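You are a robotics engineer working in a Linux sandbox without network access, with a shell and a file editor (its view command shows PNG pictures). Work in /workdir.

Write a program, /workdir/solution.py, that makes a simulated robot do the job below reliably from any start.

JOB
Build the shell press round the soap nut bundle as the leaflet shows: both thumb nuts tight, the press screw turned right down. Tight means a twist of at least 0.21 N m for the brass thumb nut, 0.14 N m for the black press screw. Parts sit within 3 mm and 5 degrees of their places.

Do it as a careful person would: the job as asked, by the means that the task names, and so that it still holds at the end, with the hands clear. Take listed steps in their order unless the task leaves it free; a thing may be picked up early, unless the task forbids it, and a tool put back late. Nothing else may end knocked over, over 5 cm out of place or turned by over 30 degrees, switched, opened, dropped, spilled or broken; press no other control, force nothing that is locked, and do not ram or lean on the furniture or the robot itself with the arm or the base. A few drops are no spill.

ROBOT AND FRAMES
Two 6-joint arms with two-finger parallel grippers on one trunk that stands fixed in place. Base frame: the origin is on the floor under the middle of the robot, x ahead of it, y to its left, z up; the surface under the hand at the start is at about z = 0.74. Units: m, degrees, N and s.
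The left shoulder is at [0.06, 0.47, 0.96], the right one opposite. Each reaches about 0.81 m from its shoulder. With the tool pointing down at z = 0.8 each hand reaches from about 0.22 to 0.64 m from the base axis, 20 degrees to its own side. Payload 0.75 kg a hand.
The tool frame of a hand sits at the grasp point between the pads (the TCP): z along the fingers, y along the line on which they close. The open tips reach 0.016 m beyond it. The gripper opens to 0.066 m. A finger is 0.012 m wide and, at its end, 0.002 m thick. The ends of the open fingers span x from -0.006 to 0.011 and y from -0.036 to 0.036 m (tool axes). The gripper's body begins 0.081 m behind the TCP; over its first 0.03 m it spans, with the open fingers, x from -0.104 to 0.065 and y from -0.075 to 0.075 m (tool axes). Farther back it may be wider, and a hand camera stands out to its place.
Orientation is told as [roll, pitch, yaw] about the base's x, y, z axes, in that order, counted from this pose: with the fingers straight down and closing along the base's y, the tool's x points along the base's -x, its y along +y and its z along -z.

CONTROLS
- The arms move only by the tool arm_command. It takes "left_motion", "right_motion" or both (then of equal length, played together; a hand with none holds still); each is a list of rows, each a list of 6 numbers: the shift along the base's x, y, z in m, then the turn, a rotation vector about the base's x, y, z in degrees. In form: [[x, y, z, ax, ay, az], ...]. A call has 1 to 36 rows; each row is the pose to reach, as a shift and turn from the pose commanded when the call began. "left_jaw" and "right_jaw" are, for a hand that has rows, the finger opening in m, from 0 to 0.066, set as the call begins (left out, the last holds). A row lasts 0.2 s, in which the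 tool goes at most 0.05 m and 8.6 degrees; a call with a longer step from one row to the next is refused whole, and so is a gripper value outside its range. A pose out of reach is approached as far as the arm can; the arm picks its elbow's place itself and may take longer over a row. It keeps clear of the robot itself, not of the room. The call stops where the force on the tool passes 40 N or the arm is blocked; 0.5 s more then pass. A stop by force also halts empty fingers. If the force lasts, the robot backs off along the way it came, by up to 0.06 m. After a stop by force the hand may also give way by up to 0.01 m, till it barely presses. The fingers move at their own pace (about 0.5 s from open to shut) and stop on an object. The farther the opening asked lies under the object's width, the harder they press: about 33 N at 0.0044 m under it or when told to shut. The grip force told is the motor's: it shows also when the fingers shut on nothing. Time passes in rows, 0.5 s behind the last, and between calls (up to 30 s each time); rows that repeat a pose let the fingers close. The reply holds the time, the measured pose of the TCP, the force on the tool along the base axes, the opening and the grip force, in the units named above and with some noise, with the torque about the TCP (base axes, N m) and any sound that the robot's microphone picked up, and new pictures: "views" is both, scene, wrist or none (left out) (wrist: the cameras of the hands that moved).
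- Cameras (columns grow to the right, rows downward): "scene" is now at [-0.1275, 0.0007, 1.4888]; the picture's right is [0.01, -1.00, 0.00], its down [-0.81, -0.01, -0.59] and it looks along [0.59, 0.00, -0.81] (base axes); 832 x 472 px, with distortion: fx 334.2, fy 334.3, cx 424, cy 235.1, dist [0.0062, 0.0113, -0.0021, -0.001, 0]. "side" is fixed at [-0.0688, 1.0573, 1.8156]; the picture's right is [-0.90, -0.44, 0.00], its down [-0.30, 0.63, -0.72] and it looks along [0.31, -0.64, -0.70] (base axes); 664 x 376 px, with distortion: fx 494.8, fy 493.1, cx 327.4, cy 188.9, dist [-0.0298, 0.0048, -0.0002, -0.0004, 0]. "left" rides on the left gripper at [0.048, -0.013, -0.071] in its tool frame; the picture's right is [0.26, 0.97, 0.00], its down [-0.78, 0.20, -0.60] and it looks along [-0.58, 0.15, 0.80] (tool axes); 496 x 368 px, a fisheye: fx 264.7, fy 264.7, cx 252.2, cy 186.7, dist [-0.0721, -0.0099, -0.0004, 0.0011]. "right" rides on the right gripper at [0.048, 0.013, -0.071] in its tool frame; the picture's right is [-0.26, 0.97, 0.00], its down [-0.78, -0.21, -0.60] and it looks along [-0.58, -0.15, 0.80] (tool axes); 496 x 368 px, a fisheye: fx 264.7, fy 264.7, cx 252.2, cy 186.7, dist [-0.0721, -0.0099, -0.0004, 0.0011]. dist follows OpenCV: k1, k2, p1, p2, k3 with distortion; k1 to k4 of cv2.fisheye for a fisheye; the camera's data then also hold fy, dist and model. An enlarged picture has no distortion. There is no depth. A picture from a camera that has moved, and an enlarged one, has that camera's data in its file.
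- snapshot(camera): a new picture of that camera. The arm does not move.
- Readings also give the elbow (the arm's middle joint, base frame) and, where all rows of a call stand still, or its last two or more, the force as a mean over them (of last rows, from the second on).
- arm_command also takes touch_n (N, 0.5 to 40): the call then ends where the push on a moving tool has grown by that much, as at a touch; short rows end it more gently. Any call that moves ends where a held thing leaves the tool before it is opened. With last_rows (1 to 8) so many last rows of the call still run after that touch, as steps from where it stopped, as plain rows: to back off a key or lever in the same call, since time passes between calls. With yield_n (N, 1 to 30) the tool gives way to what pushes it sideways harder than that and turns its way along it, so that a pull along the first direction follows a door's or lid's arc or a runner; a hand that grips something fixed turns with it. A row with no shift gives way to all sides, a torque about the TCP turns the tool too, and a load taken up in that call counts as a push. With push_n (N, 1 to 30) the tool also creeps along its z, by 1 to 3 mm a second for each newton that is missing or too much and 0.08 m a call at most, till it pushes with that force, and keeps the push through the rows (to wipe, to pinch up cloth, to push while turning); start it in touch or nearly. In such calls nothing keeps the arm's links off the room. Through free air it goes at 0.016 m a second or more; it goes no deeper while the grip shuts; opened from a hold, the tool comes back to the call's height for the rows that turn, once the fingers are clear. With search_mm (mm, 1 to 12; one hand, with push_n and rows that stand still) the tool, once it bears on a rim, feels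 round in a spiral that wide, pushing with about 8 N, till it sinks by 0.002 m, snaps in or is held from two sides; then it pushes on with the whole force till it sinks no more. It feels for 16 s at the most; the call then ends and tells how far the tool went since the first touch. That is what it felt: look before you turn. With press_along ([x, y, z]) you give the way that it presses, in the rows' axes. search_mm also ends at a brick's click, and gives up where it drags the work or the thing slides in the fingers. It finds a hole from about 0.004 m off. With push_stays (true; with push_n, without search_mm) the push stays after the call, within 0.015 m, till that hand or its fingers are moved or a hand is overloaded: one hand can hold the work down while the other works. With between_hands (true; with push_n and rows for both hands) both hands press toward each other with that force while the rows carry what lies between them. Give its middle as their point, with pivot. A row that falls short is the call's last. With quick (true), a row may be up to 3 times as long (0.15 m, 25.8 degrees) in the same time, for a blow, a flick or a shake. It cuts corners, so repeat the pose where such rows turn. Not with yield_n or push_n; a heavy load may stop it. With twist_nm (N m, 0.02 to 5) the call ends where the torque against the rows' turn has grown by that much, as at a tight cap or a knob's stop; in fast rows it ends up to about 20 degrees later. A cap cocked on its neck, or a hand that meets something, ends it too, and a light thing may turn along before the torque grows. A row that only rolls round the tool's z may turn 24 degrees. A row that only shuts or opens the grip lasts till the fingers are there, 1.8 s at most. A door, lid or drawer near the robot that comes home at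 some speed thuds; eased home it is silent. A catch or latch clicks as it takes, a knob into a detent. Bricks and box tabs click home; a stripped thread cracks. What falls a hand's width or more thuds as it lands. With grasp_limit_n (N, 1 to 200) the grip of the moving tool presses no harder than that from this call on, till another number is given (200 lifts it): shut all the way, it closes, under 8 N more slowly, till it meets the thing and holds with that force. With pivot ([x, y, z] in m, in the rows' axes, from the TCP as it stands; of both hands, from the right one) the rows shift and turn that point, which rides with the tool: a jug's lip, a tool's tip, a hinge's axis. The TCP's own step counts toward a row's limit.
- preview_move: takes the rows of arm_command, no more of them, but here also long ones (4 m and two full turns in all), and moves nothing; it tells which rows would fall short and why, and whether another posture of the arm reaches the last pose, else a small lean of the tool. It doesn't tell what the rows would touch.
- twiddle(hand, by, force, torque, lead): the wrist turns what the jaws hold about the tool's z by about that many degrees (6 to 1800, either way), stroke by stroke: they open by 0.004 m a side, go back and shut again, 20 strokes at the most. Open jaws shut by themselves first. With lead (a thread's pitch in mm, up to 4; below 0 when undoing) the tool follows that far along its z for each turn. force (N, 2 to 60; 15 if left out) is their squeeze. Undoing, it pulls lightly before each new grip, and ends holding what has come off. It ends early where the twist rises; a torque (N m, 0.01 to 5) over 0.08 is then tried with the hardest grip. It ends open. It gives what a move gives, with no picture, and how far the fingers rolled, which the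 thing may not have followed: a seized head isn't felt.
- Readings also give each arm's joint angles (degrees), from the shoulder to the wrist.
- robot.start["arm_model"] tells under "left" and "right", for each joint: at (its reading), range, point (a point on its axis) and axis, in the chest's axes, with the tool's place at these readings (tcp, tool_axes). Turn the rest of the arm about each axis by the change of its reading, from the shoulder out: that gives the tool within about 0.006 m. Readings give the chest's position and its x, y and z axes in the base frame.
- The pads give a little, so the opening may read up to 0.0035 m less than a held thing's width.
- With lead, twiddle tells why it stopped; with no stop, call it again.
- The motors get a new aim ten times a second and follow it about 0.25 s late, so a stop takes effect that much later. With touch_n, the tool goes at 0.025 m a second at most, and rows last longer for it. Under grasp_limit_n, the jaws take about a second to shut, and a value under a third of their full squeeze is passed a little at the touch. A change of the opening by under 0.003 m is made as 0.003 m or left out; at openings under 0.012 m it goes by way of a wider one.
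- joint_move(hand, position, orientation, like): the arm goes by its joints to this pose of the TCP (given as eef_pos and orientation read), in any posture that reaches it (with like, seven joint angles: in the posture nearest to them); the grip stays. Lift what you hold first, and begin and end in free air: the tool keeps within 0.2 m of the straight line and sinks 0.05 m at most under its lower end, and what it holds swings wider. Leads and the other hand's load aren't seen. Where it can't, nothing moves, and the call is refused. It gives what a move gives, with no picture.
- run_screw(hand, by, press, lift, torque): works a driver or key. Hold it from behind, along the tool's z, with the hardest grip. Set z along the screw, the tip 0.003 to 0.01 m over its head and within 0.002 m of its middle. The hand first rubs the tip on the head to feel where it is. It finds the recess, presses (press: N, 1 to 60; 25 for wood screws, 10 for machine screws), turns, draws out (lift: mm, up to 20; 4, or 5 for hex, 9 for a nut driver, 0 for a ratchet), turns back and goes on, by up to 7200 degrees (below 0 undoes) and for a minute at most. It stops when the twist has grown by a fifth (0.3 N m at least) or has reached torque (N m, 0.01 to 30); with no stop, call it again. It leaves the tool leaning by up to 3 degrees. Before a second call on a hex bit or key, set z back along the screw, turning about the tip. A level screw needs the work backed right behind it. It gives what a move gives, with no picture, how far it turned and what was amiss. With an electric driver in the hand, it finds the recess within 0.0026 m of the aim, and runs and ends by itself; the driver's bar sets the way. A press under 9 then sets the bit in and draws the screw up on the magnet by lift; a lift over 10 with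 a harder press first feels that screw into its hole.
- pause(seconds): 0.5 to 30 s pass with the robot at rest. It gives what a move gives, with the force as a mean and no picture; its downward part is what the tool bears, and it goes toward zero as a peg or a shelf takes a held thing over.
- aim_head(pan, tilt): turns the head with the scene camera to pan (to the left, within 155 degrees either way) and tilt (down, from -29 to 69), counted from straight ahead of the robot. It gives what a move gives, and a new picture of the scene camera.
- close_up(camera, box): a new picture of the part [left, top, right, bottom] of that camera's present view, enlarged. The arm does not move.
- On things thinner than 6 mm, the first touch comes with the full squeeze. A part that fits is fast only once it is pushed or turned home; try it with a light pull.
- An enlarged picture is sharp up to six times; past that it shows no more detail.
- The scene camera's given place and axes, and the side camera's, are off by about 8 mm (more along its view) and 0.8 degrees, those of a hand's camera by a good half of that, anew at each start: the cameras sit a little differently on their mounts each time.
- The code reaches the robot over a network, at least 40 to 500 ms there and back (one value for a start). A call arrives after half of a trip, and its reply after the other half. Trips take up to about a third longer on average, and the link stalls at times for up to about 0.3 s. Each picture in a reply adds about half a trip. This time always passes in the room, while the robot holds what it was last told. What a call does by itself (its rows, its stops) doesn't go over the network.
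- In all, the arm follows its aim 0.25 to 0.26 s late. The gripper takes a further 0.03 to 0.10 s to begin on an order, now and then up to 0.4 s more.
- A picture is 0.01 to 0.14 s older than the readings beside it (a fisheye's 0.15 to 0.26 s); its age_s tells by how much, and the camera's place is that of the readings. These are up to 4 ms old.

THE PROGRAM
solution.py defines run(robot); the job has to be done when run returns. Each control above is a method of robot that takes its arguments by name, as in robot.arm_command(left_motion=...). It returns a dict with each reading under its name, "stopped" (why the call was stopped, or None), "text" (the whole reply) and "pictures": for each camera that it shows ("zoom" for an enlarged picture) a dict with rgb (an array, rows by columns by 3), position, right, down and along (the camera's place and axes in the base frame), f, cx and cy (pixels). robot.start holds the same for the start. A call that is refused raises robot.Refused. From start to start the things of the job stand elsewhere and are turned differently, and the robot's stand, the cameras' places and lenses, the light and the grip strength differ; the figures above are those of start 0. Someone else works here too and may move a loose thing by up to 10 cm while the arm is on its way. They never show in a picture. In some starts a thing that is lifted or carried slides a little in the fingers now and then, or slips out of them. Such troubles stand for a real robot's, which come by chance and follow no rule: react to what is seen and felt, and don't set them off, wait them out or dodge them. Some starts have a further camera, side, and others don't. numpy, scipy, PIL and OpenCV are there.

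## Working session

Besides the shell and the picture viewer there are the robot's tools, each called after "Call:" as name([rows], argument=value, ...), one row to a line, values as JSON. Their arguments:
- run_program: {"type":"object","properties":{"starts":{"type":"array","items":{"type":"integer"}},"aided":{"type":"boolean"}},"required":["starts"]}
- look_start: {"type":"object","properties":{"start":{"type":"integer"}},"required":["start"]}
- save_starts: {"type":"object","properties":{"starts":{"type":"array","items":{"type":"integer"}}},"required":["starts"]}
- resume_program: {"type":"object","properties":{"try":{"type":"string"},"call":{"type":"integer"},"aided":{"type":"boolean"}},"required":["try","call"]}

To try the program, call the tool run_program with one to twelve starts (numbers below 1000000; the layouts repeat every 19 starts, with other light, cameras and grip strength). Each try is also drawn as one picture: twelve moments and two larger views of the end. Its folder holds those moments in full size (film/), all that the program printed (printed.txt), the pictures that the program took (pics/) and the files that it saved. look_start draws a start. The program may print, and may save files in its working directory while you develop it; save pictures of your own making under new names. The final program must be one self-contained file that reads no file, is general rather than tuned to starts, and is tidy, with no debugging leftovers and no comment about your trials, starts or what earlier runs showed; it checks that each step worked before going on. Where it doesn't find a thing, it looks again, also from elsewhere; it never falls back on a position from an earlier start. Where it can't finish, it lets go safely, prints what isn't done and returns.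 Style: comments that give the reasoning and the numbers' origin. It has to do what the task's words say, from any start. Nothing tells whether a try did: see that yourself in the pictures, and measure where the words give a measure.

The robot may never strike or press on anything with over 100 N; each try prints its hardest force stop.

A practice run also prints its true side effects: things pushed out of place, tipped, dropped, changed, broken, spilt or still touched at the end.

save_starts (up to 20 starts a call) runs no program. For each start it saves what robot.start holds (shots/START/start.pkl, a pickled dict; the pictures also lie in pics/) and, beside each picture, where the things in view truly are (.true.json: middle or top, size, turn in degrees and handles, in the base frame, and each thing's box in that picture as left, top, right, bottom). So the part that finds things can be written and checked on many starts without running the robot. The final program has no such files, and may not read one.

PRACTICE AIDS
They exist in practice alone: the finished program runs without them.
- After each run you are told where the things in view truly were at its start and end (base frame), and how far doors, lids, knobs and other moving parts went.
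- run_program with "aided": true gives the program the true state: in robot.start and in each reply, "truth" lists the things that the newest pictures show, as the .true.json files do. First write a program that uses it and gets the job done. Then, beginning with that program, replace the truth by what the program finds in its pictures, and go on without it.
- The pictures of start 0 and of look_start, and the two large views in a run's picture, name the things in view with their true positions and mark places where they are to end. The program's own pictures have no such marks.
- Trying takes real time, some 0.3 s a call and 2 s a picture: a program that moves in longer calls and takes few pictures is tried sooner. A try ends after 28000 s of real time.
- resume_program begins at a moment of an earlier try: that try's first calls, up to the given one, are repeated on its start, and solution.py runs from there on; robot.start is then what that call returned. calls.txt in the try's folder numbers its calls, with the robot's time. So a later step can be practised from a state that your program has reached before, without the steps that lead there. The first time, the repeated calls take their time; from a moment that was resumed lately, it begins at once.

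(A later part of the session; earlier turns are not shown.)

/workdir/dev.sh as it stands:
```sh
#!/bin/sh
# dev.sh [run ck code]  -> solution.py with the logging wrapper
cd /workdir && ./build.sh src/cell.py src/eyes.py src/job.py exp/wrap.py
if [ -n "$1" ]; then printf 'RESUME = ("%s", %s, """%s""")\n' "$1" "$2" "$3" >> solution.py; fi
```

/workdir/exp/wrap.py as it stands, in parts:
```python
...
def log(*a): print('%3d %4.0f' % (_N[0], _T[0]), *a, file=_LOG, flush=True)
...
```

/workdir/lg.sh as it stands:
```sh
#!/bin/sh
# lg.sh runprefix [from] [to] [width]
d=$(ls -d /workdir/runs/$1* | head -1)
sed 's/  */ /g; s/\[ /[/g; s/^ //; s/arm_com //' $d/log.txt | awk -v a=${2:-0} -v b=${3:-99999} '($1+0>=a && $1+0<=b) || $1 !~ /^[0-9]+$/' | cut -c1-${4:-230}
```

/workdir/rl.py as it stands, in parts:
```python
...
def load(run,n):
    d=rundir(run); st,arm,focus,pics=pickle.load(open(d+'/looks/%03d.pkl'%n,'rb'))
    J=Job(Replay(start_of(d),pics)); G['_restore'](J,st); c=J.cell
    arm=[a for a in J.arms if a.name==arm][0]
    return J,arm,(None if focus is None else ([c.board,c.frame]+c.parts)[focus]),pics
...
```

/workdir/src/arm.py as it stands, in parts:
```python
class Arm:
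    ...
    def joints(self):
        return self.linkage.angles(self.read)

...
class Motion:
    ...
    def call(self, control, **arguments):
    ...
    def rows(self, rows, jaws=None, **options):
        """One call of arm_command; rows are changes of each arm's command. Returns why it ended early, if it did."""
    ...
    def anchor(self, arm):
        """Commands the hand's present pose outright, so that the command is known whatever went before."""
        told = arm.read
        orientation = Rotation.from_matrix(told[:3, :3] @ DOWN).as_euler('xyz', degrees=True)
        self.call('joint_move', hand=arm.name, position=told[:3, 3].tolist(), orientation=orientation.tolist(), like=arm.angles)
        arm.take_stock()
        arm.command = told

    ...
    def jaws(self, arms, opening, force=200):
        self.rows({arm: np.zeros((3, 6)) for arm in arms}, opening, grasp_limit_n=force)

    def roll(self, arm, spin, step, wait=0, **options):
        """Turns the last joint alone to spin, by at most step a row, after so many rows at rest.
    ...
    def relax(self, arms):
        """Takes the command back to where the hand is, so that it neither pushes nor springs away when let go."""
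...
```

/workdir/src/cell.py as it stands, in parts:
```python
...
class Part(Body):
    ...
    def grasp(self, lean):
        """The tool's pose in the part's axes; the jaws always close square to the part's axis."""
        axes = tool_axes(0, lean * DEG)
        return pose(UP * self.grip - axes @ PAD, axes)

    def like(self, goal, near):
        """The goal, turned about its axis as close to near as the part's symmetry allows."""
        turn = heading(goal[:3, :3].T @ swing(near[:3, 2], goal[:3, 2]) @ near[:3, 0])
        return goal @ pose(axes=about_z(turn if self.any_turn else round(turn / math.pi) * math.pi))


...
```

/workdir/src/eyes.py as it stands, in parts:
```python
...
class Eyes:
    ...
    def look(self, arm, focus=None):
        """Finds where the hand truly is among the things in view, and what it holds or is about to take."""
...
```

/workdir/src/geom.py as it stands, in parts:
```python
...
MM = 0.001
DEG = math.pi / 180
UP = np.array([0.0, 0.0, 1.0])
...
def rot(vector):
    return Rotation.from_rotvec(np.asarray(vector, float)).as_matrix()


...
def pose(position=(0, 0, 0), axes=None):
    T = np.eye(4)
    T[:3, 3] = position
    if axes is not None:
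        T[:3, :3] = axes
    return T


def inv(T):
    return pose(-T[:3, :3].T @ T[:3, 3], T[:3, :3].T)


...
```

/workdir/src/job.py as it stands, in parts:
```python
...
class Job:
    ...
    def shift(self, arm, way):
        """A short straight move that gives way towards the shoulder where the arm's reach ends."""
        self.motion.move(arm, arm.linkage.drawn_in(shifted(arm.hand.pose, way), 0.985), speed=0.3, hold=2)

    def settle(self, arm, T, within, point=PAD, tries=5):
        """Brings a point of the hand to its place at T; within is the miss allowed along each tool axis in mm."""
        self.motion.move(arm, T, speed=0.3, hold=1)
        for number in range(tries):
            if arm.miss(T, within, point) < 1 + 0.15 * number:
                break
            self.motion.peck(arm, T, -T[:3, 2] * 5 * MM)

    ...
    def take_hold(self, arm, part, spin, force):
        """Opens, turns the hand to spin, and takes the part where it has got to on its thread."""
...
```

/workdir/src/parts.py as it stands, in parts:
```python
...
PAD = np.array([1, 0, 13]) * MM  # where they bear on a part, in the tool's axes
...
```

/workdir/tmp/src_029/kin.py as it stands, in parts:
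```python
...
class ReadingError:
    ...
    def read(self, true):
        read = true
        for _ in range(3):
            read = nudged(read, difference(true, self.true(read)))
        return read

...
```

```bash
cd /workdir
cat > exp/twist3.py <<'E'
p=[p for p in c.parts if p.name=='nut'][0]
arm=left
def yaw():
    r=M.call('snapshot',camera=arm.name)
    ts=[t for t in r['truth'] if 'brass' in t['name']]
    t=min(ts,key=lambda t:np.linalg.norm(np.array(t['centre'])-p.middle)); return t['yaw'],t['centre']
def spin(rows,tilt=None,**k):
    z=arm.command[:3,2]; x=arm.command[:3,0]
    R=[np.r_[0,0,0,Rotation.from_matrix(rot(z*a*DEG)@rot(x*b*DEG)).as_rotvec()] for a,b in zip(rows,tilt if tilt is not None else 0*np.array(rows))]
    t=M.rows({arm:R},**k)
    if not t: arm.expected=np.r_[arm.expected[:5],arm.expected[5]+rows[-1]*DEG]
    return t
def trial(name,f,n=1,force=200,loosen=True):
  try:
    for k in range(n):
        J.take_hold(arm,p,-60*DEG,force); a=arm.hand.position; s0=arm.joints[5]
        st=f(); turned=(arm.joints[5]-s0)/DEG; w=(arm.hand.position-a)/MM
        M.relax([arm]); y=yaw()
        log('X',name,'stop',st,'turned %.1f'%turned,'walk',w,'yaw',*y)
    for k in range(3 if loosen else 0):
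        if yaw()[0]>=97: break
        J.take_hold(arm,p,-60*DEG,200); spin([-24,-40]); M.relax([arm]); log('X loosened',*yaw())
    if loosen and yaw()[0]>104:
        J.take_hold(arm,p,-60*DEG,15); M.roll(arm,arm.expected[5]+(yaw()[0]-100)*DEG,2*DEG); M.relax([arm]); log('X back',*yaw())
  except Setback as e: log('X',name,'failed',e)
def bite():
    M.jaws([arm],p.width+6*MM); return spin([24,48,72,96,120],jaws=0.0,grasp_limit_n=200)
r=M.rows({right:np.zeros((4,6))},0.0); log('X right shut',M.robot.pause(seconds=0.5)['right_grip_force'])
trial('fast96',lambda:spin([24,48,72,96]),2)
trial('quick',lambda:spin([25.5,51,76.5],quick=True),1)
trial('quick70',lambda:spin([70,70],quick=True),2)
trial('bite',bite,3)
trial('wobble',lambda:spin(np.arange(1,17)*1.5,4*np.sin(np.arange(1,17)*np.pi/4),twist_nm=0.26),2)
p.grip=6*MM
trial('deep',lambda:spin(np.arange(1,17)*1.5,twist_nm=0.23),2)
p.grip=8*MM
trial('push',lambda:spin(np.arange(1,17)*1.5,twist_nm=0.23,push_n=8),1)
E
./dev.sh 030_start23 531 "exec(open('/workdir/exp/twist3.py').read(),dict(globals()))"
```

```text
2159 solution.py
```

Call:
resume_program(try="030_start23", call=531, aided=true)

```text
start 23: the program ran to its end; ended at 1229 s after 242 calls; force stops 0; side effects: press nut1 is still touched; picture: runs/037_start23/film.png
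truly, at the start (base frame, m): red press frame middle [0.516, -0.091, 0.823], turned -91.0 degrees; drip cup middle [0.622, -0.085, 0.77], turned -77.0 degrees; black sieve plate middle [0.575, 0.148, 0.756], turned -91.0 degrees; press basket middle [0.497, 0.047, 0.772], turned -58.0 degrees; brown soap nut bundle middle [0.485, 0.15, 0.763], turned -91.0 degrees; wooden ram middle [0.649, 0.197, 0.763], turned 159.0 degrees; red press bridge middle [0.394, -0.305, 0.76], turned -2.0 degrees; brass thumb nut middle [0.506, -0.215, 0.755], turned 63.0 degrees; brass thumb nut middle [0.516, -0.348, 0.755], turned 88.0 degrees; black press screw middle [0.596, -0.242, 0.773], turned -29.0 degrees; teal parts board middle [0.501, -0.091, 0.755], turned -91.0 degrees
truly, at the end (base frame, m): red press frame middle [0.271, -0.03, 0.815], turned -93.0 degrees; drip cup middle [0.271, -0.03, 0.778], turned 70.0 degrees; black sieve plate middle [0.271, -0.029, 0.802], turned -123.0 degrees; press basket middle [0.271, -0.029, 0.828], turned -72.0 degrees; wooden ram middle [0.271, -0.029, 0.849], turned 119.0 degrees; red press bridge middle [0.27, -0.031, 0.876], turned 87.0 degrees; brass thumb nut middle [0.275, 0.036, 0.888], turned 71.0 degrees; brass thumb nut middle [0.515, -0.348, 0.755], turned 88.0 degrees; black press screw middle [0.596, -0.242, 0.773], turned -29.0 degrees; teal parts board middle [0.501, -0.09, 0.755], turned -91.0 degrees
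fitted 6 real 728 s
```

```bash
cd /workdir; for d in runs/037*; do grep -E ' X|SETB|Error|heard' $d/log.txt | cut -c1-200; ls $d/looks | head -3; done
```

```text
532  958 X right shut 16.7
542  972 X fast96 stop None turned 93.2 walk [-2.1 -1.  -3.3] yaw 88.0 [0.269, 0.036, 0.888]
550  984 !! SETBACK in send : a move ended early: stopped in row 3 (left hand): the held thing left the tool; the commanded pose is now the measured one
550  984 X fast96 failed a move ended early: stopped in row 3 (left hand): the held thing left the tool; the commanded pose is now the measured one
561  999 X quick stop None turned 75.0 walk [-0.7  2.  -5.4] yaw 74.0 [0.275, 0.035, 0.888]
569 1007 X loosened 74.0 [0.275, 0.035, 0.888]
577 1015 X loosened 74.0 [0.275, 0.035, 0.888]
587 1026 X loosened 75.0 [0.275, 0.035, 0.888]
592 1030 !! SETBACK in call : the robot refused arm_command: row 1 steps farther than a row can; nothing moved
592 1030 X quick70 failed the robot refused arm_command: row 1 steps farther than a row can; nothing moved
600 1039 X bite stop None turned 120.2 walk [ 0.6  0.9 -1.1] yaw 74.0 [0.275, 0.035, 0.888]
610 1052 X bite stop None turned 119.6 walk [ 2.1  2.2 -3.3] yaw 69.0 [0.275, 0.035, 0.888]
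618 1063 X bite stop None turned 119.9 walk [ 1.1  0.1 -2.2] yaw 68.0 [0.275, 0.036, 0.888]
627 1073 X loosened 69.0 [0.275, 0.036, 0.888]
635 1080 X loosened 69.0 [0.275, 0.036, 0.888]
644 1089 X loosened 69.0 [0.275, 0.036, 0.888]
653 1101 X wobble stop None turned 22.7 walk [-0.4  1.   5. ] yaw 69.0 [0.275, 0.036, 0.888]
662 1113 X wobble stop stopped in row 11 (left hand): the torque grew by the amount asked; the commanded pose is now the measured one turned 16.2 walk [ 0.5  0.6 -2. ] yaw 69.0 [0.275, 0.036, 0.888]
672 1124 X loosened 70.0 [0.275, 0.036, 0.888]
681 1132 X loosened 70.0 [0.275, 0.036, 0.888]
689 1139 X loosened 71.0 [0.275, 0.036, 0.888]
698 1153 X deep stop None turned 22.8 walk [-1.8  1.5  0.8] yaw 70.0 [0.275, 0.036, 0.888]
706 1165 X deep stop None turned 22.7 walk [-0.5  0.5 -0.2] yaw 70.0 [0.275, 0.036, 0.888]
714 1172 X loosened 70.0 [0.275, 0.036, 0.888]
723 1180 X loosened 71.0 [0.275, 0.036, 0.888]
734 1192 X loosened 71.0 [0.275, 0.036, 0.888]
742 1202 X push stop stopped in row 10 (left hand): the torque grew by the amount asked; the commanded pose is now the measured one turned 11.9 walk [ 1.7  0.  -2.5] yaw 70.0 [0.275, 0.036, 0.888]
752 1212 X loosened 70.0 [0.275, 0.036, 0.888]
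761 1220 X loosened 71.0 [0.275, 0.036, 0.888]
770 1229 X loosened 71.0 [0.275, 0.036, 0.888]
535.jpg
535.pkl
545.jpg
```

```bash
cd /workdir && cat > exp/twist4.py <<'E'
p=[p for p in c.parts if p.name=='nut'][0]
arm=left
def yaw():
    r=M.call('snapshot',camera=arm.name)
    ts=[t for t in r['truth'] if 'brass' in t['name']]
    t=min(ts,key=lambda t:np.linalg.norm(np.array(t['centre'])-p.middle)); return t['yaw'],t['centre']
def hold(off=(0,0,0),turn=(0,0,0)):
    M.roll(arm,-60*DEG,23*DEG,wait=3,jaws=p.width+16*MM)
    J.eyes.look(arm,p)
    g=p.grasp(0); T=p.like(pose(p.position),arm.hand.pose@inv(g))@g
    T=T@pose(PAD+np.array(off)*MM,rot(np.array(turn)*DEG))@pose(-PAD)
    J.settle(arm,T,(1,2,1)); M.jaws([arm],0.0)
def spin(tq,tilt=0,push=(0,0,0),n=16,step=1.5):
    z=UP*-1; x=arm.command[:3,0]; R=[]
    for k in range(1,n+1):
        Q=rot(z*k*step*DEG)@rot(x*tilt*k/n*DEG); d=arm.command[:3,:3]@PAD
        R.append(np.r_[d-Q@d+arm.command[:3,:3]@np.array(push)*MM*min(k/4,1),Rotation.from_matrix(Q).as_rotvec()])
    t=M.rows({arm:R},twist_nm=tq); arm.expected=arm.joints
    return t and t[:18]
def trial(name,h={},**k):
  try:
    for tq in (.23,.3):
        hold(**h); a=arm.hand.pose; s0=arm.joints[5]; o=arm.opening
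        st=spin(tq,**k); turned=(arm.joints[5]-s0)/DEG; w=(arm.hand.position-a[:3,3])@a[:3,:3]/MM
        r=M.robot.pause(seconds=0.5)
        log('X',name,tq,st,'turned %.1f'%turned,'walk',w,'o %.1f %.1f'%(o/MM,arm.opening/MM),'tw %.2f'%-np.dot(r['left_wrist_torque'],arm.read[:3,2]),'F',np.array(r['left_ft_force'])@a[:3,:3],'yaw',*yaw())
        M.jaws([arm],p.width+16*MM); J.shift(arm,UP*15*MM); M.anchor(arm)
        if not st: break
  except Setback as e: log('X',name,'failed',e)
trial('base')
trial('shallow',dict(off=(0,0,-4)))
trial('deep',dict(off=(0,0,3)))
trial('ramp',tilt=8)
trial('tilted',dict(turn=(8,0,0)))
trial('side',push=(0,8,0))
trial('x+',dict(off=(4,0,0)))
trial('x-',dict(off=(-4,0,0)))
trial('lean',dict(turn=(0,12,0)))
E
./dev.sh 030_start23 531 "exec(open('/workdir/exp/twist4.py').read(),dict(globals()))"; python3 - <<'E'
import pickle,cv2,numpy as np
st,arm,f,pics=pickle.load(open('/workdir/runs/037_start23/looks/535.pkl','rb'))
cv2.imwrite('/workdir/tmp/m.png',pics[1]['rgb'][...,::-1]); print(pics[1]['rgb'].shape)
E
```

```text
2159 solution.py
(496, 496, 3)
```

View /workdir/tmp/m.png

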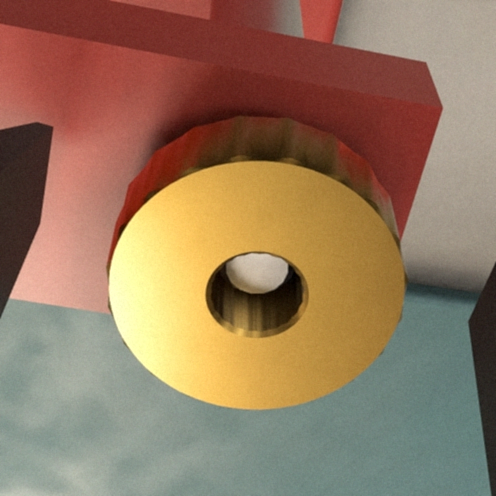

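Call:
resume_program(try="030_start23", call=531, aided=true)

```text
start 23: the program ran to its end; ended at 1203 s after 152 calls; force stops 0; side effects: none; picture: runs/038_start23/film.png
truly, at the start (base frame, m): red press frame middle [0.516, -0.091, 0.823], turned -91.0 degrees; drip cup middle [0.622, -0.085, 0.77], turned -77.0 degrees; black sieve plate middle [0.575, 0.148, 0.756], turned -91.0 degrees; press basket middle [0.497, 0.047, 0.772], turned -58.0 degrees; brown soap nut bundle middle [0.485, 0.15, 0.763], turned -91.0 degrees; wooden ram middle [0.649, 0.197, 0.763], turned 159.0 degrees; red press bridge middle [0.394, -0.305, 0.76], turned -2.0 degrees; brass thumb nut middle [0.506, -0.215, 0.755], turned 63.0 degrees; brass thumb nut middle [0.516, -0.348, 0.755], turned 88.0 degrees; black press screw middle [0.596, -0.242, 0.773], turned -29.0 degrees; teal parts board middle [0.501, -0.091, 0.755], turned -91.0 degrees
truly, at the end (base frame, m): red press frame middle [0.267, -0.03, 0.815], turned -92.0 degrees; drip cup middle [0.268, -0.03, 0.778], turned 72.0 degrees; black sieve plate middle [0.268, -0.03, 0.802], turned -122.0 degrees; press basket middle [0.267, -0.029, 0.828], turned -70.0 degrees; wooden ram middle [0.267, -0.029, 0.849], turned 121.0 degrees; red press bridge middle [0.267, -0.031, 0.876], turned 88.0 degrees; brass thumb nut middle [0.269, 0.036, 0.888], turned 88.0 degrees; brass thumb nut middle [0.515, -0.348, 0.755], turned 88.0 degrees; black press screw middle [0.596, -0.242, 0.773], turned -29.0 degrees; teal parts board middle [0.501, -0.09, 0.755], turned -91.0 degrees
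fitted 6 real 522 s
```

```bash
cd /workdir; for d in runs/038*; do grep -E ' X|SETB|Error|heard' $d/log.txt | cut -c1-200; done
```

```text
543  977 X base 0.23 None turned 22.9 walk [ 0.2 -0.2  1.7] o 27.0 26.7 tw 0.15 F [-2.9 -4.9 -1.8] yaw 92.0 [0.269, 0.036, 0.888]
556 1000 X shallow 0.23 None turned 22.6 walk [0.2 0.  1.6] o 27.0 26.7 tw 0.21 F [-0.4 -2.6 -1.8] yaw 91.0 [0.269, 0.036, 0.888]
569 1018 X deep 0.23 stopped in row 4 ( turned 2.8 walk [-0.5  0.1 -0. ] o 27.0 27.0 tw -0.05 F [0.1 1.6 1.3] yaw 91.0 [0.269, 0.036, 0.888]
583 1042 X deep 0.3 None turned 21.9 walk [ 1.3  0.6 -0.1] o 27.0 26.7 tw 0.28 F [  2.    0.7 -13. ] yaw 90.0 [0.269, 0.036, 0.888]
598 1068 X ramp 0.23 None turned 28.9 walk [0.8 1.6 0.4] o 27.0 27.5 tw 0.16 F [-1.9 -3.5 -3.6] yaw 90.0 [0.269, 0.036, 0.888]
611 1090 X tilted 0.23 None turned 25.7 walk [2.  1.1 0.8] o 27.5 27.5 tw 0.14 F [ 3.7  5.2 -3.2] yaw 90.0 [0.269, 0.036, 0.888]
626 1118 X side 0.23 None turned 24.4 walk [4.5 2.4 0.4] o 26.7 26.4 tw 0.04 F [-1.2 -6.5 -0.9] yaw 89.0 [0.269, 0.036, 0.888]
640 1144 X x+ 0.23 None turned 22.5 walk [4.8 3.7 2.8] o 26.7 23.8 tw 0.21 F [ 4.   4.9 -7.8] yaw 89.0 [0.269, 0.036, 0.888]
655 1171 X x- 0.23 None turned 23.4 walk [ 0.  -1.4  1.7] o 27.0 26.7 tw 0.16 F [-3.9 -6.8 -4. ] yaw 89.0 [0.269, 0.036, 0.888]
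670 1198 X lean 0.23 None turned 20.3 walk [ 1.  -0.1 -0.7] o 27.0 27.0 tw 0.20 F [2.9 3.6 0.7] yaw 88.0 [0.269, 0.036, 0.888]
```

```bash
cd /workdir
./lg.sh 030_start24 1012 1045 250 | grep -vE 'joint_m|TEXT' | cut -c1-200 | head -40; echo; ./lg.sh 030_start29 226 262 250 | grep -vE 'joint_m|TEXT' | cut -c1-330 | head -36
```

```text
1013 1760 LOOK l d[0.6 0. 0.3 -0.4 -0.1 -0.2] sup 0.85/153 | ram sup 0.88/147 d[-0.5 0.2 1.2 0.8 0.8 -0.3] [685.1 309.5 742.8] t20.6 TRUE[679 314 761] y-124 t21
1014 1762 l [688.7 312.3 776.1] o41.4 F[-8 2 2] w[4 44 -2] 
1015 1764 l [689.1 312.2 778.6] o41.4 F[-9 1 2] w[4 46 -2] 
1015 1764 settled [0.1 0.5 -0.8] rot [0.1 0.4 -0.3]
1016 1766 l [690.2 311.9 779.1] o16.6 F[2 0 1] w[4 46 -2] 
1017 1768 l [690.9 311.7 807.5] o16.6 F[1 0 -4] w[4 50 -2] ram[333.7 -425.7 -62.8] 
1017 1768 == set_down left
1018 1773 l [572.6 202.7 1007. ] o16.6 F[-1 0 1] w[20 86 -42] ram[229.9 -304.9 137.1] 
1019 1777 l [442.2 88.8 937.1] o0.0 F[0 0 3] w[43 90 -108] ram[107.8 -177.4 67. ] stopped in row 19 (left hand): the held thing left the tool; the commanded 
1019 1777 !! SETBACK in send : a move ended early: stopped in row 19 (left hand): the held thing left the tool; the commanded pose is now the measured one
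1019 1777 == recover
1020 1778 l [442.3 88.7 936.9] o0.0 F[1 0 0] w[43 90 -108] 
1021 1780 l [442.3 88.7 936.8] o16.0 F[1 -1 1] w[43 90 -108] 
1022 1782 l [466.7 117.6 972.6] o16.0 F[-7 3 0] w[43 98 -106] 
1024 1788 l [267.2 488.7 1056.7] o16.0 F[3 0 2] w[2 93 -18] 
1025 1790 l [247.6 499.9 1051.6] o16.0 F[2 0 1] w[0 93 -13] 
1029 1790 SURVEY fra[260.6 -25.4 739.6] t0.0 y90.0 | ram[436.6 82.6 747.8] t0.0 | bri[378.9 -161.5 751.5] t7.9 y6.7 | nut[521.9 -112.4 747.9] t0.0 | nut[410.5 -229.3 747.9] t0.0 | scr[594.4 -145.1 747
1029 1790 TRUTH fra[255 -21 815] y-90 t0 | ram[430 87 763] y113 t0 | bri[373 -157 758] y-173 t8 | nut[516 -107 755] y-28 t0 | nut[406 -225 755] y-111 t0 | scr[589 -140 773] y-119 t0
1029 1790 == fit ram
1029 1790 PLAN ram left 0 None
1029 1790 == pick left ram
1030 1800 l [435.8 85.8 818.1] o41.9 F[-4 4 2] w[-1 73 3] 
1032 1800 LOOK l d[0.5 -0. -0.2 0. -0. 0.1] sup 0.82/248 | ram sup 0.99/157 d[0. 0.1 0.3 -0. 0. -0. ] [436.7 82.7 748.1] t0.0 TRUE[430 87 763] y113 t0
1033 1803 l [437.5 81.1 796.8] o41.9 F[0 0 2] w[0 69 3] 
1035 1803 LOOK l d[0. -0.2 0.1 -0. 0. 0. ] sup 0.89/220 | ram sup 0.98/150 d[0.1 -0. 0.1 0. -0. 0. ] [436.7 82.7 748.2] t0.0 TRUE[430 87 763] y113 t0
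1036 1805 l [437.4 82.6 785.9] o41.9 F[1 0 2] w[0 67 3] 
1036 1805 settled [0.4 0.3 -0.2] rot [-0.1 0. 0.2]
1037 1807 l [437.6 83.2 784.8] o16.6 F[2 -2 6] w[0 67 3] 
1038 1809 l [437.7 84.1 814.3] o16.6 F[0 -1 -4] w[0 71 3] ram[109. -176.5 -55.9] 
1038 1809 == insert left
1039 1814 l [262. -26.9 905.3] o16.6 F[1 0 2] w[-1 82 5] ram[-1.8 -0.8 35.2] 
1041 1814 LOOK l d[0.7 -0.4 -0.2 0. 0.1 -0.1] sup 0.81/606 | ram sup 0.94/111 d[-0.3 0.9 -0.3 -0.1 -0.7 -0. ] TRUE[257 -23 883] y93 t1
1042 1817 l [262.6 -26. 892.5] o16.6 F[-1 1 2] w[0 81 5] ram[0.1 -1.8 22.4] 
1043 1818 l [261.4 -25.4 888.9] o16.6 F[-1 6 1] w[0 82 5] ram[1. -0.2 18.9] 
1044 1820 l [261.8 -26.2 890.6] o16.6 F[0 -1 0] w[0 82 5] ram[-0. -0.7 20.5] 
1044 1820 settled [-0.4 0.6 1.5] rot [0.1 0. 0. ]

227 442 LOOK l d[1. 0.4 0. -0.1 0.2 -0.2] sup 0.85/293 | basket sup 0.94/220 d[0.1 -0.1 -0.2 -0. -0. -0. ] [497.2 74.7 748.4] t0.0 TRUE[498 76 772] y-89 t0
228 445 l [492.8 77.2 817.9] o66.1 F[2 -1 2] w[0 67 -1] 
230 445 LOOK l d[0. -0.3 0.2 0.1 0.1 -0. ] sup 0.85/288 | basket sup 0.95/220 d[0.2 -0.2 0.2 -0. 0. -0. ] [497.4 74.4 748.6] t0.0 TRUE[498 76 772] y-89 t0
231 448 l [496.5 74.5 798.5] o66.1 F[-2 3 1] w[-1 65 -1] 
231 448 settled [-0.3 -0.6 -0.9] rot [-0.1 -0.1 0.1]
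232 450 l [496.8 74.6 798.4] o47.3 F[-7 6 3] w[-1 66 -1] 
233 452 l [497. 75.4 826.6] o47.3 F[2 0 -4] w[-1 70 -1] bas[116.2 -230.5 -27.5] 
233 452 == insert left
234 454 l [485.6 64.5 884. ] o0.0 F[2 -2 0] w[-1 79 -1] bas[105.5 -219. 29.9] stopped in row 4 (left hand): the held thing left the tool; the commanded p
234 454 !! SETBACK in send : a move ended early: stopped in row 4 (left hand): the held thing left the tool; the commanded pose is now the measured one
234 454 == recover
235 456 l [485.6 64.5 883.9] o0.0 F[2 -1 0] w[-1 79 -1] 
236 457 l [485.6 64.4 884. ] o16.1 F[-4 2 -1] w[-1 79 -1] 
237 460 l [481.3 67.9 931.9] o16.1 F[1 -2 -2] w[-1 87 -1] 
239 466 l [251.2 497.6 1050.4] o16.1 F[3 0 2] w[0 91 -13] 
240 467 l [250.9 497.6 1050.3] o16.1 F[3 1 2] w[0 91 -13] 
244 467 SURVEY fra[267.6 -41.5 739.4] t0.0 y90.1 | bas[493.2 76.7 746.6] t4.2 | bun[377.9 159.5 747.8] t0.0 | ram[423.2 69.1 747.9] t0.0 | bri[343. -240.8 744.1] t6.0 y110.5 | nut[583.2 -331.2 747.8] t0.0 | nut[528.7 -231.3 747.8] t0.0 | scr[601.2 -2
244 467 TRUTH fra[270 -38 815] y-90 t0 | bas[499 79 772] y-92 t0 | bun[380 162 763] y-97 t0 | ram[425 71 763] y-48 t0 | bri[343 -238 751] y110 t6 | nut[583 -330 755] y-171 t0 | nut[529 -229 755] y-160 t0 | scr[602 -273 773] y-89 t0
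244 467 == fit basket
244 467 DRAG [('left', [1.0, 82.0, 30.0, -12.0]), ('right', [-1.0, 82.0, 30.0, 12.0])] [260. -10. 740.] 90.0
244 467 == take_posts
245 476 l [255.1 71.3 894. ] o39.9 F[-1 4 1] w[18 30 -36] 
247 476 LOOK l d[-1.4 0.2 0.6 0.2 0. 0.1] sup 0.81/640 | frame sup 0.84/420 d[-0.3 -0.8 -0.4 -0. 0. 0. ] [267.3 -42.3 739. ] t0.0 y90.1 TRUE[270 -38 815] y-90 t0
248 481 l [263.4 44.9 849.3] o39.9 F[-2 3 2] w[24 23 -41] 
250 481 LOOK l d[0.4 0.2 -0.1 -0.1 0. -0. ] sup 0.79/586 | frame sup 0.86/417 d[0.2 0.3 0.3 0. -0. 0. ] [267.5 -42. 739.3] t0.0 y90.1 TRUE[270 -38 815] y-90 t0
251 484 l [267.3 23.2 818. ] o39.9 F[-2 3 2] w[28 19 -44] 
251 484 settled [0.9 -0.1 0.3] rot [-0.1 0. 0.2]
252 488 r [254.1 -151. 894.8] o39.9 F[0 0 2] w[26 23 -35] 
254 488 LOOK r d[0.4 0.2 -0.7 0.1 0. 0.1] sup 0.75/569 | frame sup 0.83/365 d[0.1 0.5 0.2 0. -0. 0. ] [267.5 -41.4 739.5] t0.0 y90.2 TRUE[270 -38 815] y-90 t0
255 492 r [261.2 -126.5 851.3] o39.9 F[-2 -2 1] w[34 16 -42] 
257 492 LOOK r d[-0.6 -0.9 0.3 0. -0.1 -0.1] sup 0.81/543 | frame sup 0.78/401 d[-0.4 0.4 0.1 -0. -0. 0.1] [267.1 -41.1 739.5] t0.0 y90.3 TRUE[270 -38 815] y-90 t0
258 496 r [268. -106.8 819.7] o39.9 F[-2 -3 2] w[46 12 -53] 
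258 496 settled [0.6 -0.4 -1.2] rot [-0.2 0.2 -0.2]
259 498 l [267.9 21.5 818.4] o13.6 F[-1 5 3] w[28 19 -44] r [268.3 -105.5 819.8] o13.6 F[-3 -8 8] w[47 11 -54] 
259 498 == drag
260 500 l [258.5 40.9 816.3] o13.6 F[5 -13 -9] w[32 17 -49] r [268.5 -83.6 817.1] o10.9 F[0 -3 1] w[43 12 -50] 
```

```bash
cd /workdir
grep -nE '^(def|class) |^    def ' src/geom.py src/fit.py | cut -c1-150; sed -n '/^def gap/,/^$/p;/^class Body/,/^def /p' src/fit.py src/geom.py | head -90; grep -n 'skin' src/geom.py
```

```text
src/geom.py:24:def unit(v):
src/geom.py:29:def rot(vector):
src/geom.py:33:def rotvec(matrix):
src/geom.py:37:def pose(position=(0, 0, 0), axes=None):
src/geom.py:45:def inv(T):
src/geom.py:49:def apply(T, points):
src/geom.py:53:def nudged(T, change):
src/geom.py:58:def difference(T, reference):
src/geom.py:63:def shifted(T, shift):
src/geom.py:67:def swing(a, b):
src/geom.py:74:def angle_between(a, b):
src/geom.py:78:def heading(v):
src/geom.py:82:def wrap(angle):
src/geom.py:90:class Shape:
src/geom.py:95:    def __init__(self, period=None):
src/geom.py:106:    def add(self, points, tangents, first, second, crease):
src/geom.py:110:    def lathe(self, profile, at=(0, 0), skip=(), smooth=False):
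src/geom.py:128:    def tube(self, inner, outer, z0, z1, at=(0, 0)):
src/geom.py:136:    def hull(self, points):
src/geom.py:147:    def skin(self):
src/geom.py:151:    def middle(self):
src/geom.py:155:    def radius(self):
src/geom.py:158:    def distance(self, points):
src/geom.py:167:    def line(self, a, b, first, second, step=None, crease=True):
src/geom.py:173:    def box(self, low, high, radius=0.0, step=None):
src/geom.py:189:    def block(self, low, high):
src/geom.py:192:    def outline(self, eye):
src/geom.py:213:    def hides(self, points, eye, grow):
src/geom.py:242:class Picture:
src/geom.py:243:    def __init__(self, data):
src/geom.py:255:    def around(self, pixel, half):
src/geom.py:265:    def project(self, points):
src/geom.py:279:    def shows(self, points, margin=3):
src/geom.py:284:    def sample(self, pixels, image=None):
src/geom.py:289:    def find_edges(self):
src/geom.py:305:    def measure_edges(self):
src/geom.py:309:    def edge_credit(self, tolerance):
src/geom.py:318:    def look_up(self, credit, pixels, layer):
src/geom.py:323:    def edges_across(self, pixels, normals, reach, keep=5):
src/fit.py:7:class Body:
src/fit.py:10:    def __init__(self, name, shape=None, place=None, parent=None):
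src/fit.py:15:    def pose(self):
src/fit.py:19:    def pose(self, T):
src/fit.py:23:    def position(self):
src/fit.py:27:    def axis(self):
src/fit.py:31:    def middle(self):
src/fit.py:34:    def hang_on(self, parent):
src/fit.py:39:    def rides_on(self, other):
src/fit.py:43:def gap(a, b, enough=0.03):
src/fit.py:53:def freedom(shift=0.0, turn=0.0, axes=np.eye(3), about=None):
src/fit.py:65:class Traces:
src/fit.py:68:    def __init__(self, picture, camera, body, scenery, free, spacing):
src/fit.py:104:def may_hide(body, points, eye):
src/fit.py:109:class Fit:
src/fit.py:116:    def __init__(self, views, targets, free, scenery):
src/fit.py:125:    def set(self, state):
src/fit.py:133:    def undo(self):
src/fit.py:136:    def traces(self, spacing):
src/fit.py:141:    def search(self, samples=2500):
src/fit.py:166:    def refine(self, rounds=3):
src/fit.py:202:    def support(self, body=None):
class Body:
    """Something with a pose, counted from the body that carries it, if any."""

    def __init__(self, name, shape=None, place=None, parent=None):
        self.name, self.shape, self.parent = name, shape, parent
        self.local = np.eye(4) if place is None else place

    @property
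    def pose(self):
        return self.local if self.parent is None else self.parent.pose @ self.local

    @pose.setter
    def pose(self, T):
        self.local = T if self.parent is None else inv(self.parent.pose) @ T

    @property
    def position(self):
        return self.pose[:3, 3]

    @property
    def axis(self):
        return self.pose[:3, 2]

    @property
    def middle(self):
        return apply(self.pose, self.shape.middle)

    def hang_on(self, parent):
        T = self.pose
        self.parent = parent
        self.pose = T

    def rides_on(self, other):
        return self is other or (self.parent is not None and self.parent.rides_on(other))


def gap(a, b, enough=0.03):
def gap(a, b, enough=0.03):
    """The clearance between two bodies; beyond enough it is only a lower bound."""
    A, B = a.pose, b.pose
    apart = np.linalg.norm(apply(A, a.shape.middle) - apply(B, b.shape.middle)) - a.shape.radius - b.shape.radius
    if apart > enough:
        return apart
    between = inv(B) @ A
    return min(b.shape.distance(apply(between, a.shape.skin)), a.shape.distance(apply(inv(between), b.shape.skin)))

104:        self.skins = []                 # points on each solid, for clearances and silhouettes
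132:        self.skins.append(np.vstack([np.c_[at[0] + outer * np.cos(a), at[1] + outer * np.sin(a), z + 0 * a]
143:        self.skins.append(np.unique(np.vstack(ribs).round(6), axis=0))
147:    def skin(self):
148:        return np.vstack(self.skins)
152:        return (self.skin.min(axis=0) + self.skin.max(axis=0)) / 2
156:        return np.linalg.norm(self.skin - self.middle, axis=1).max()
```

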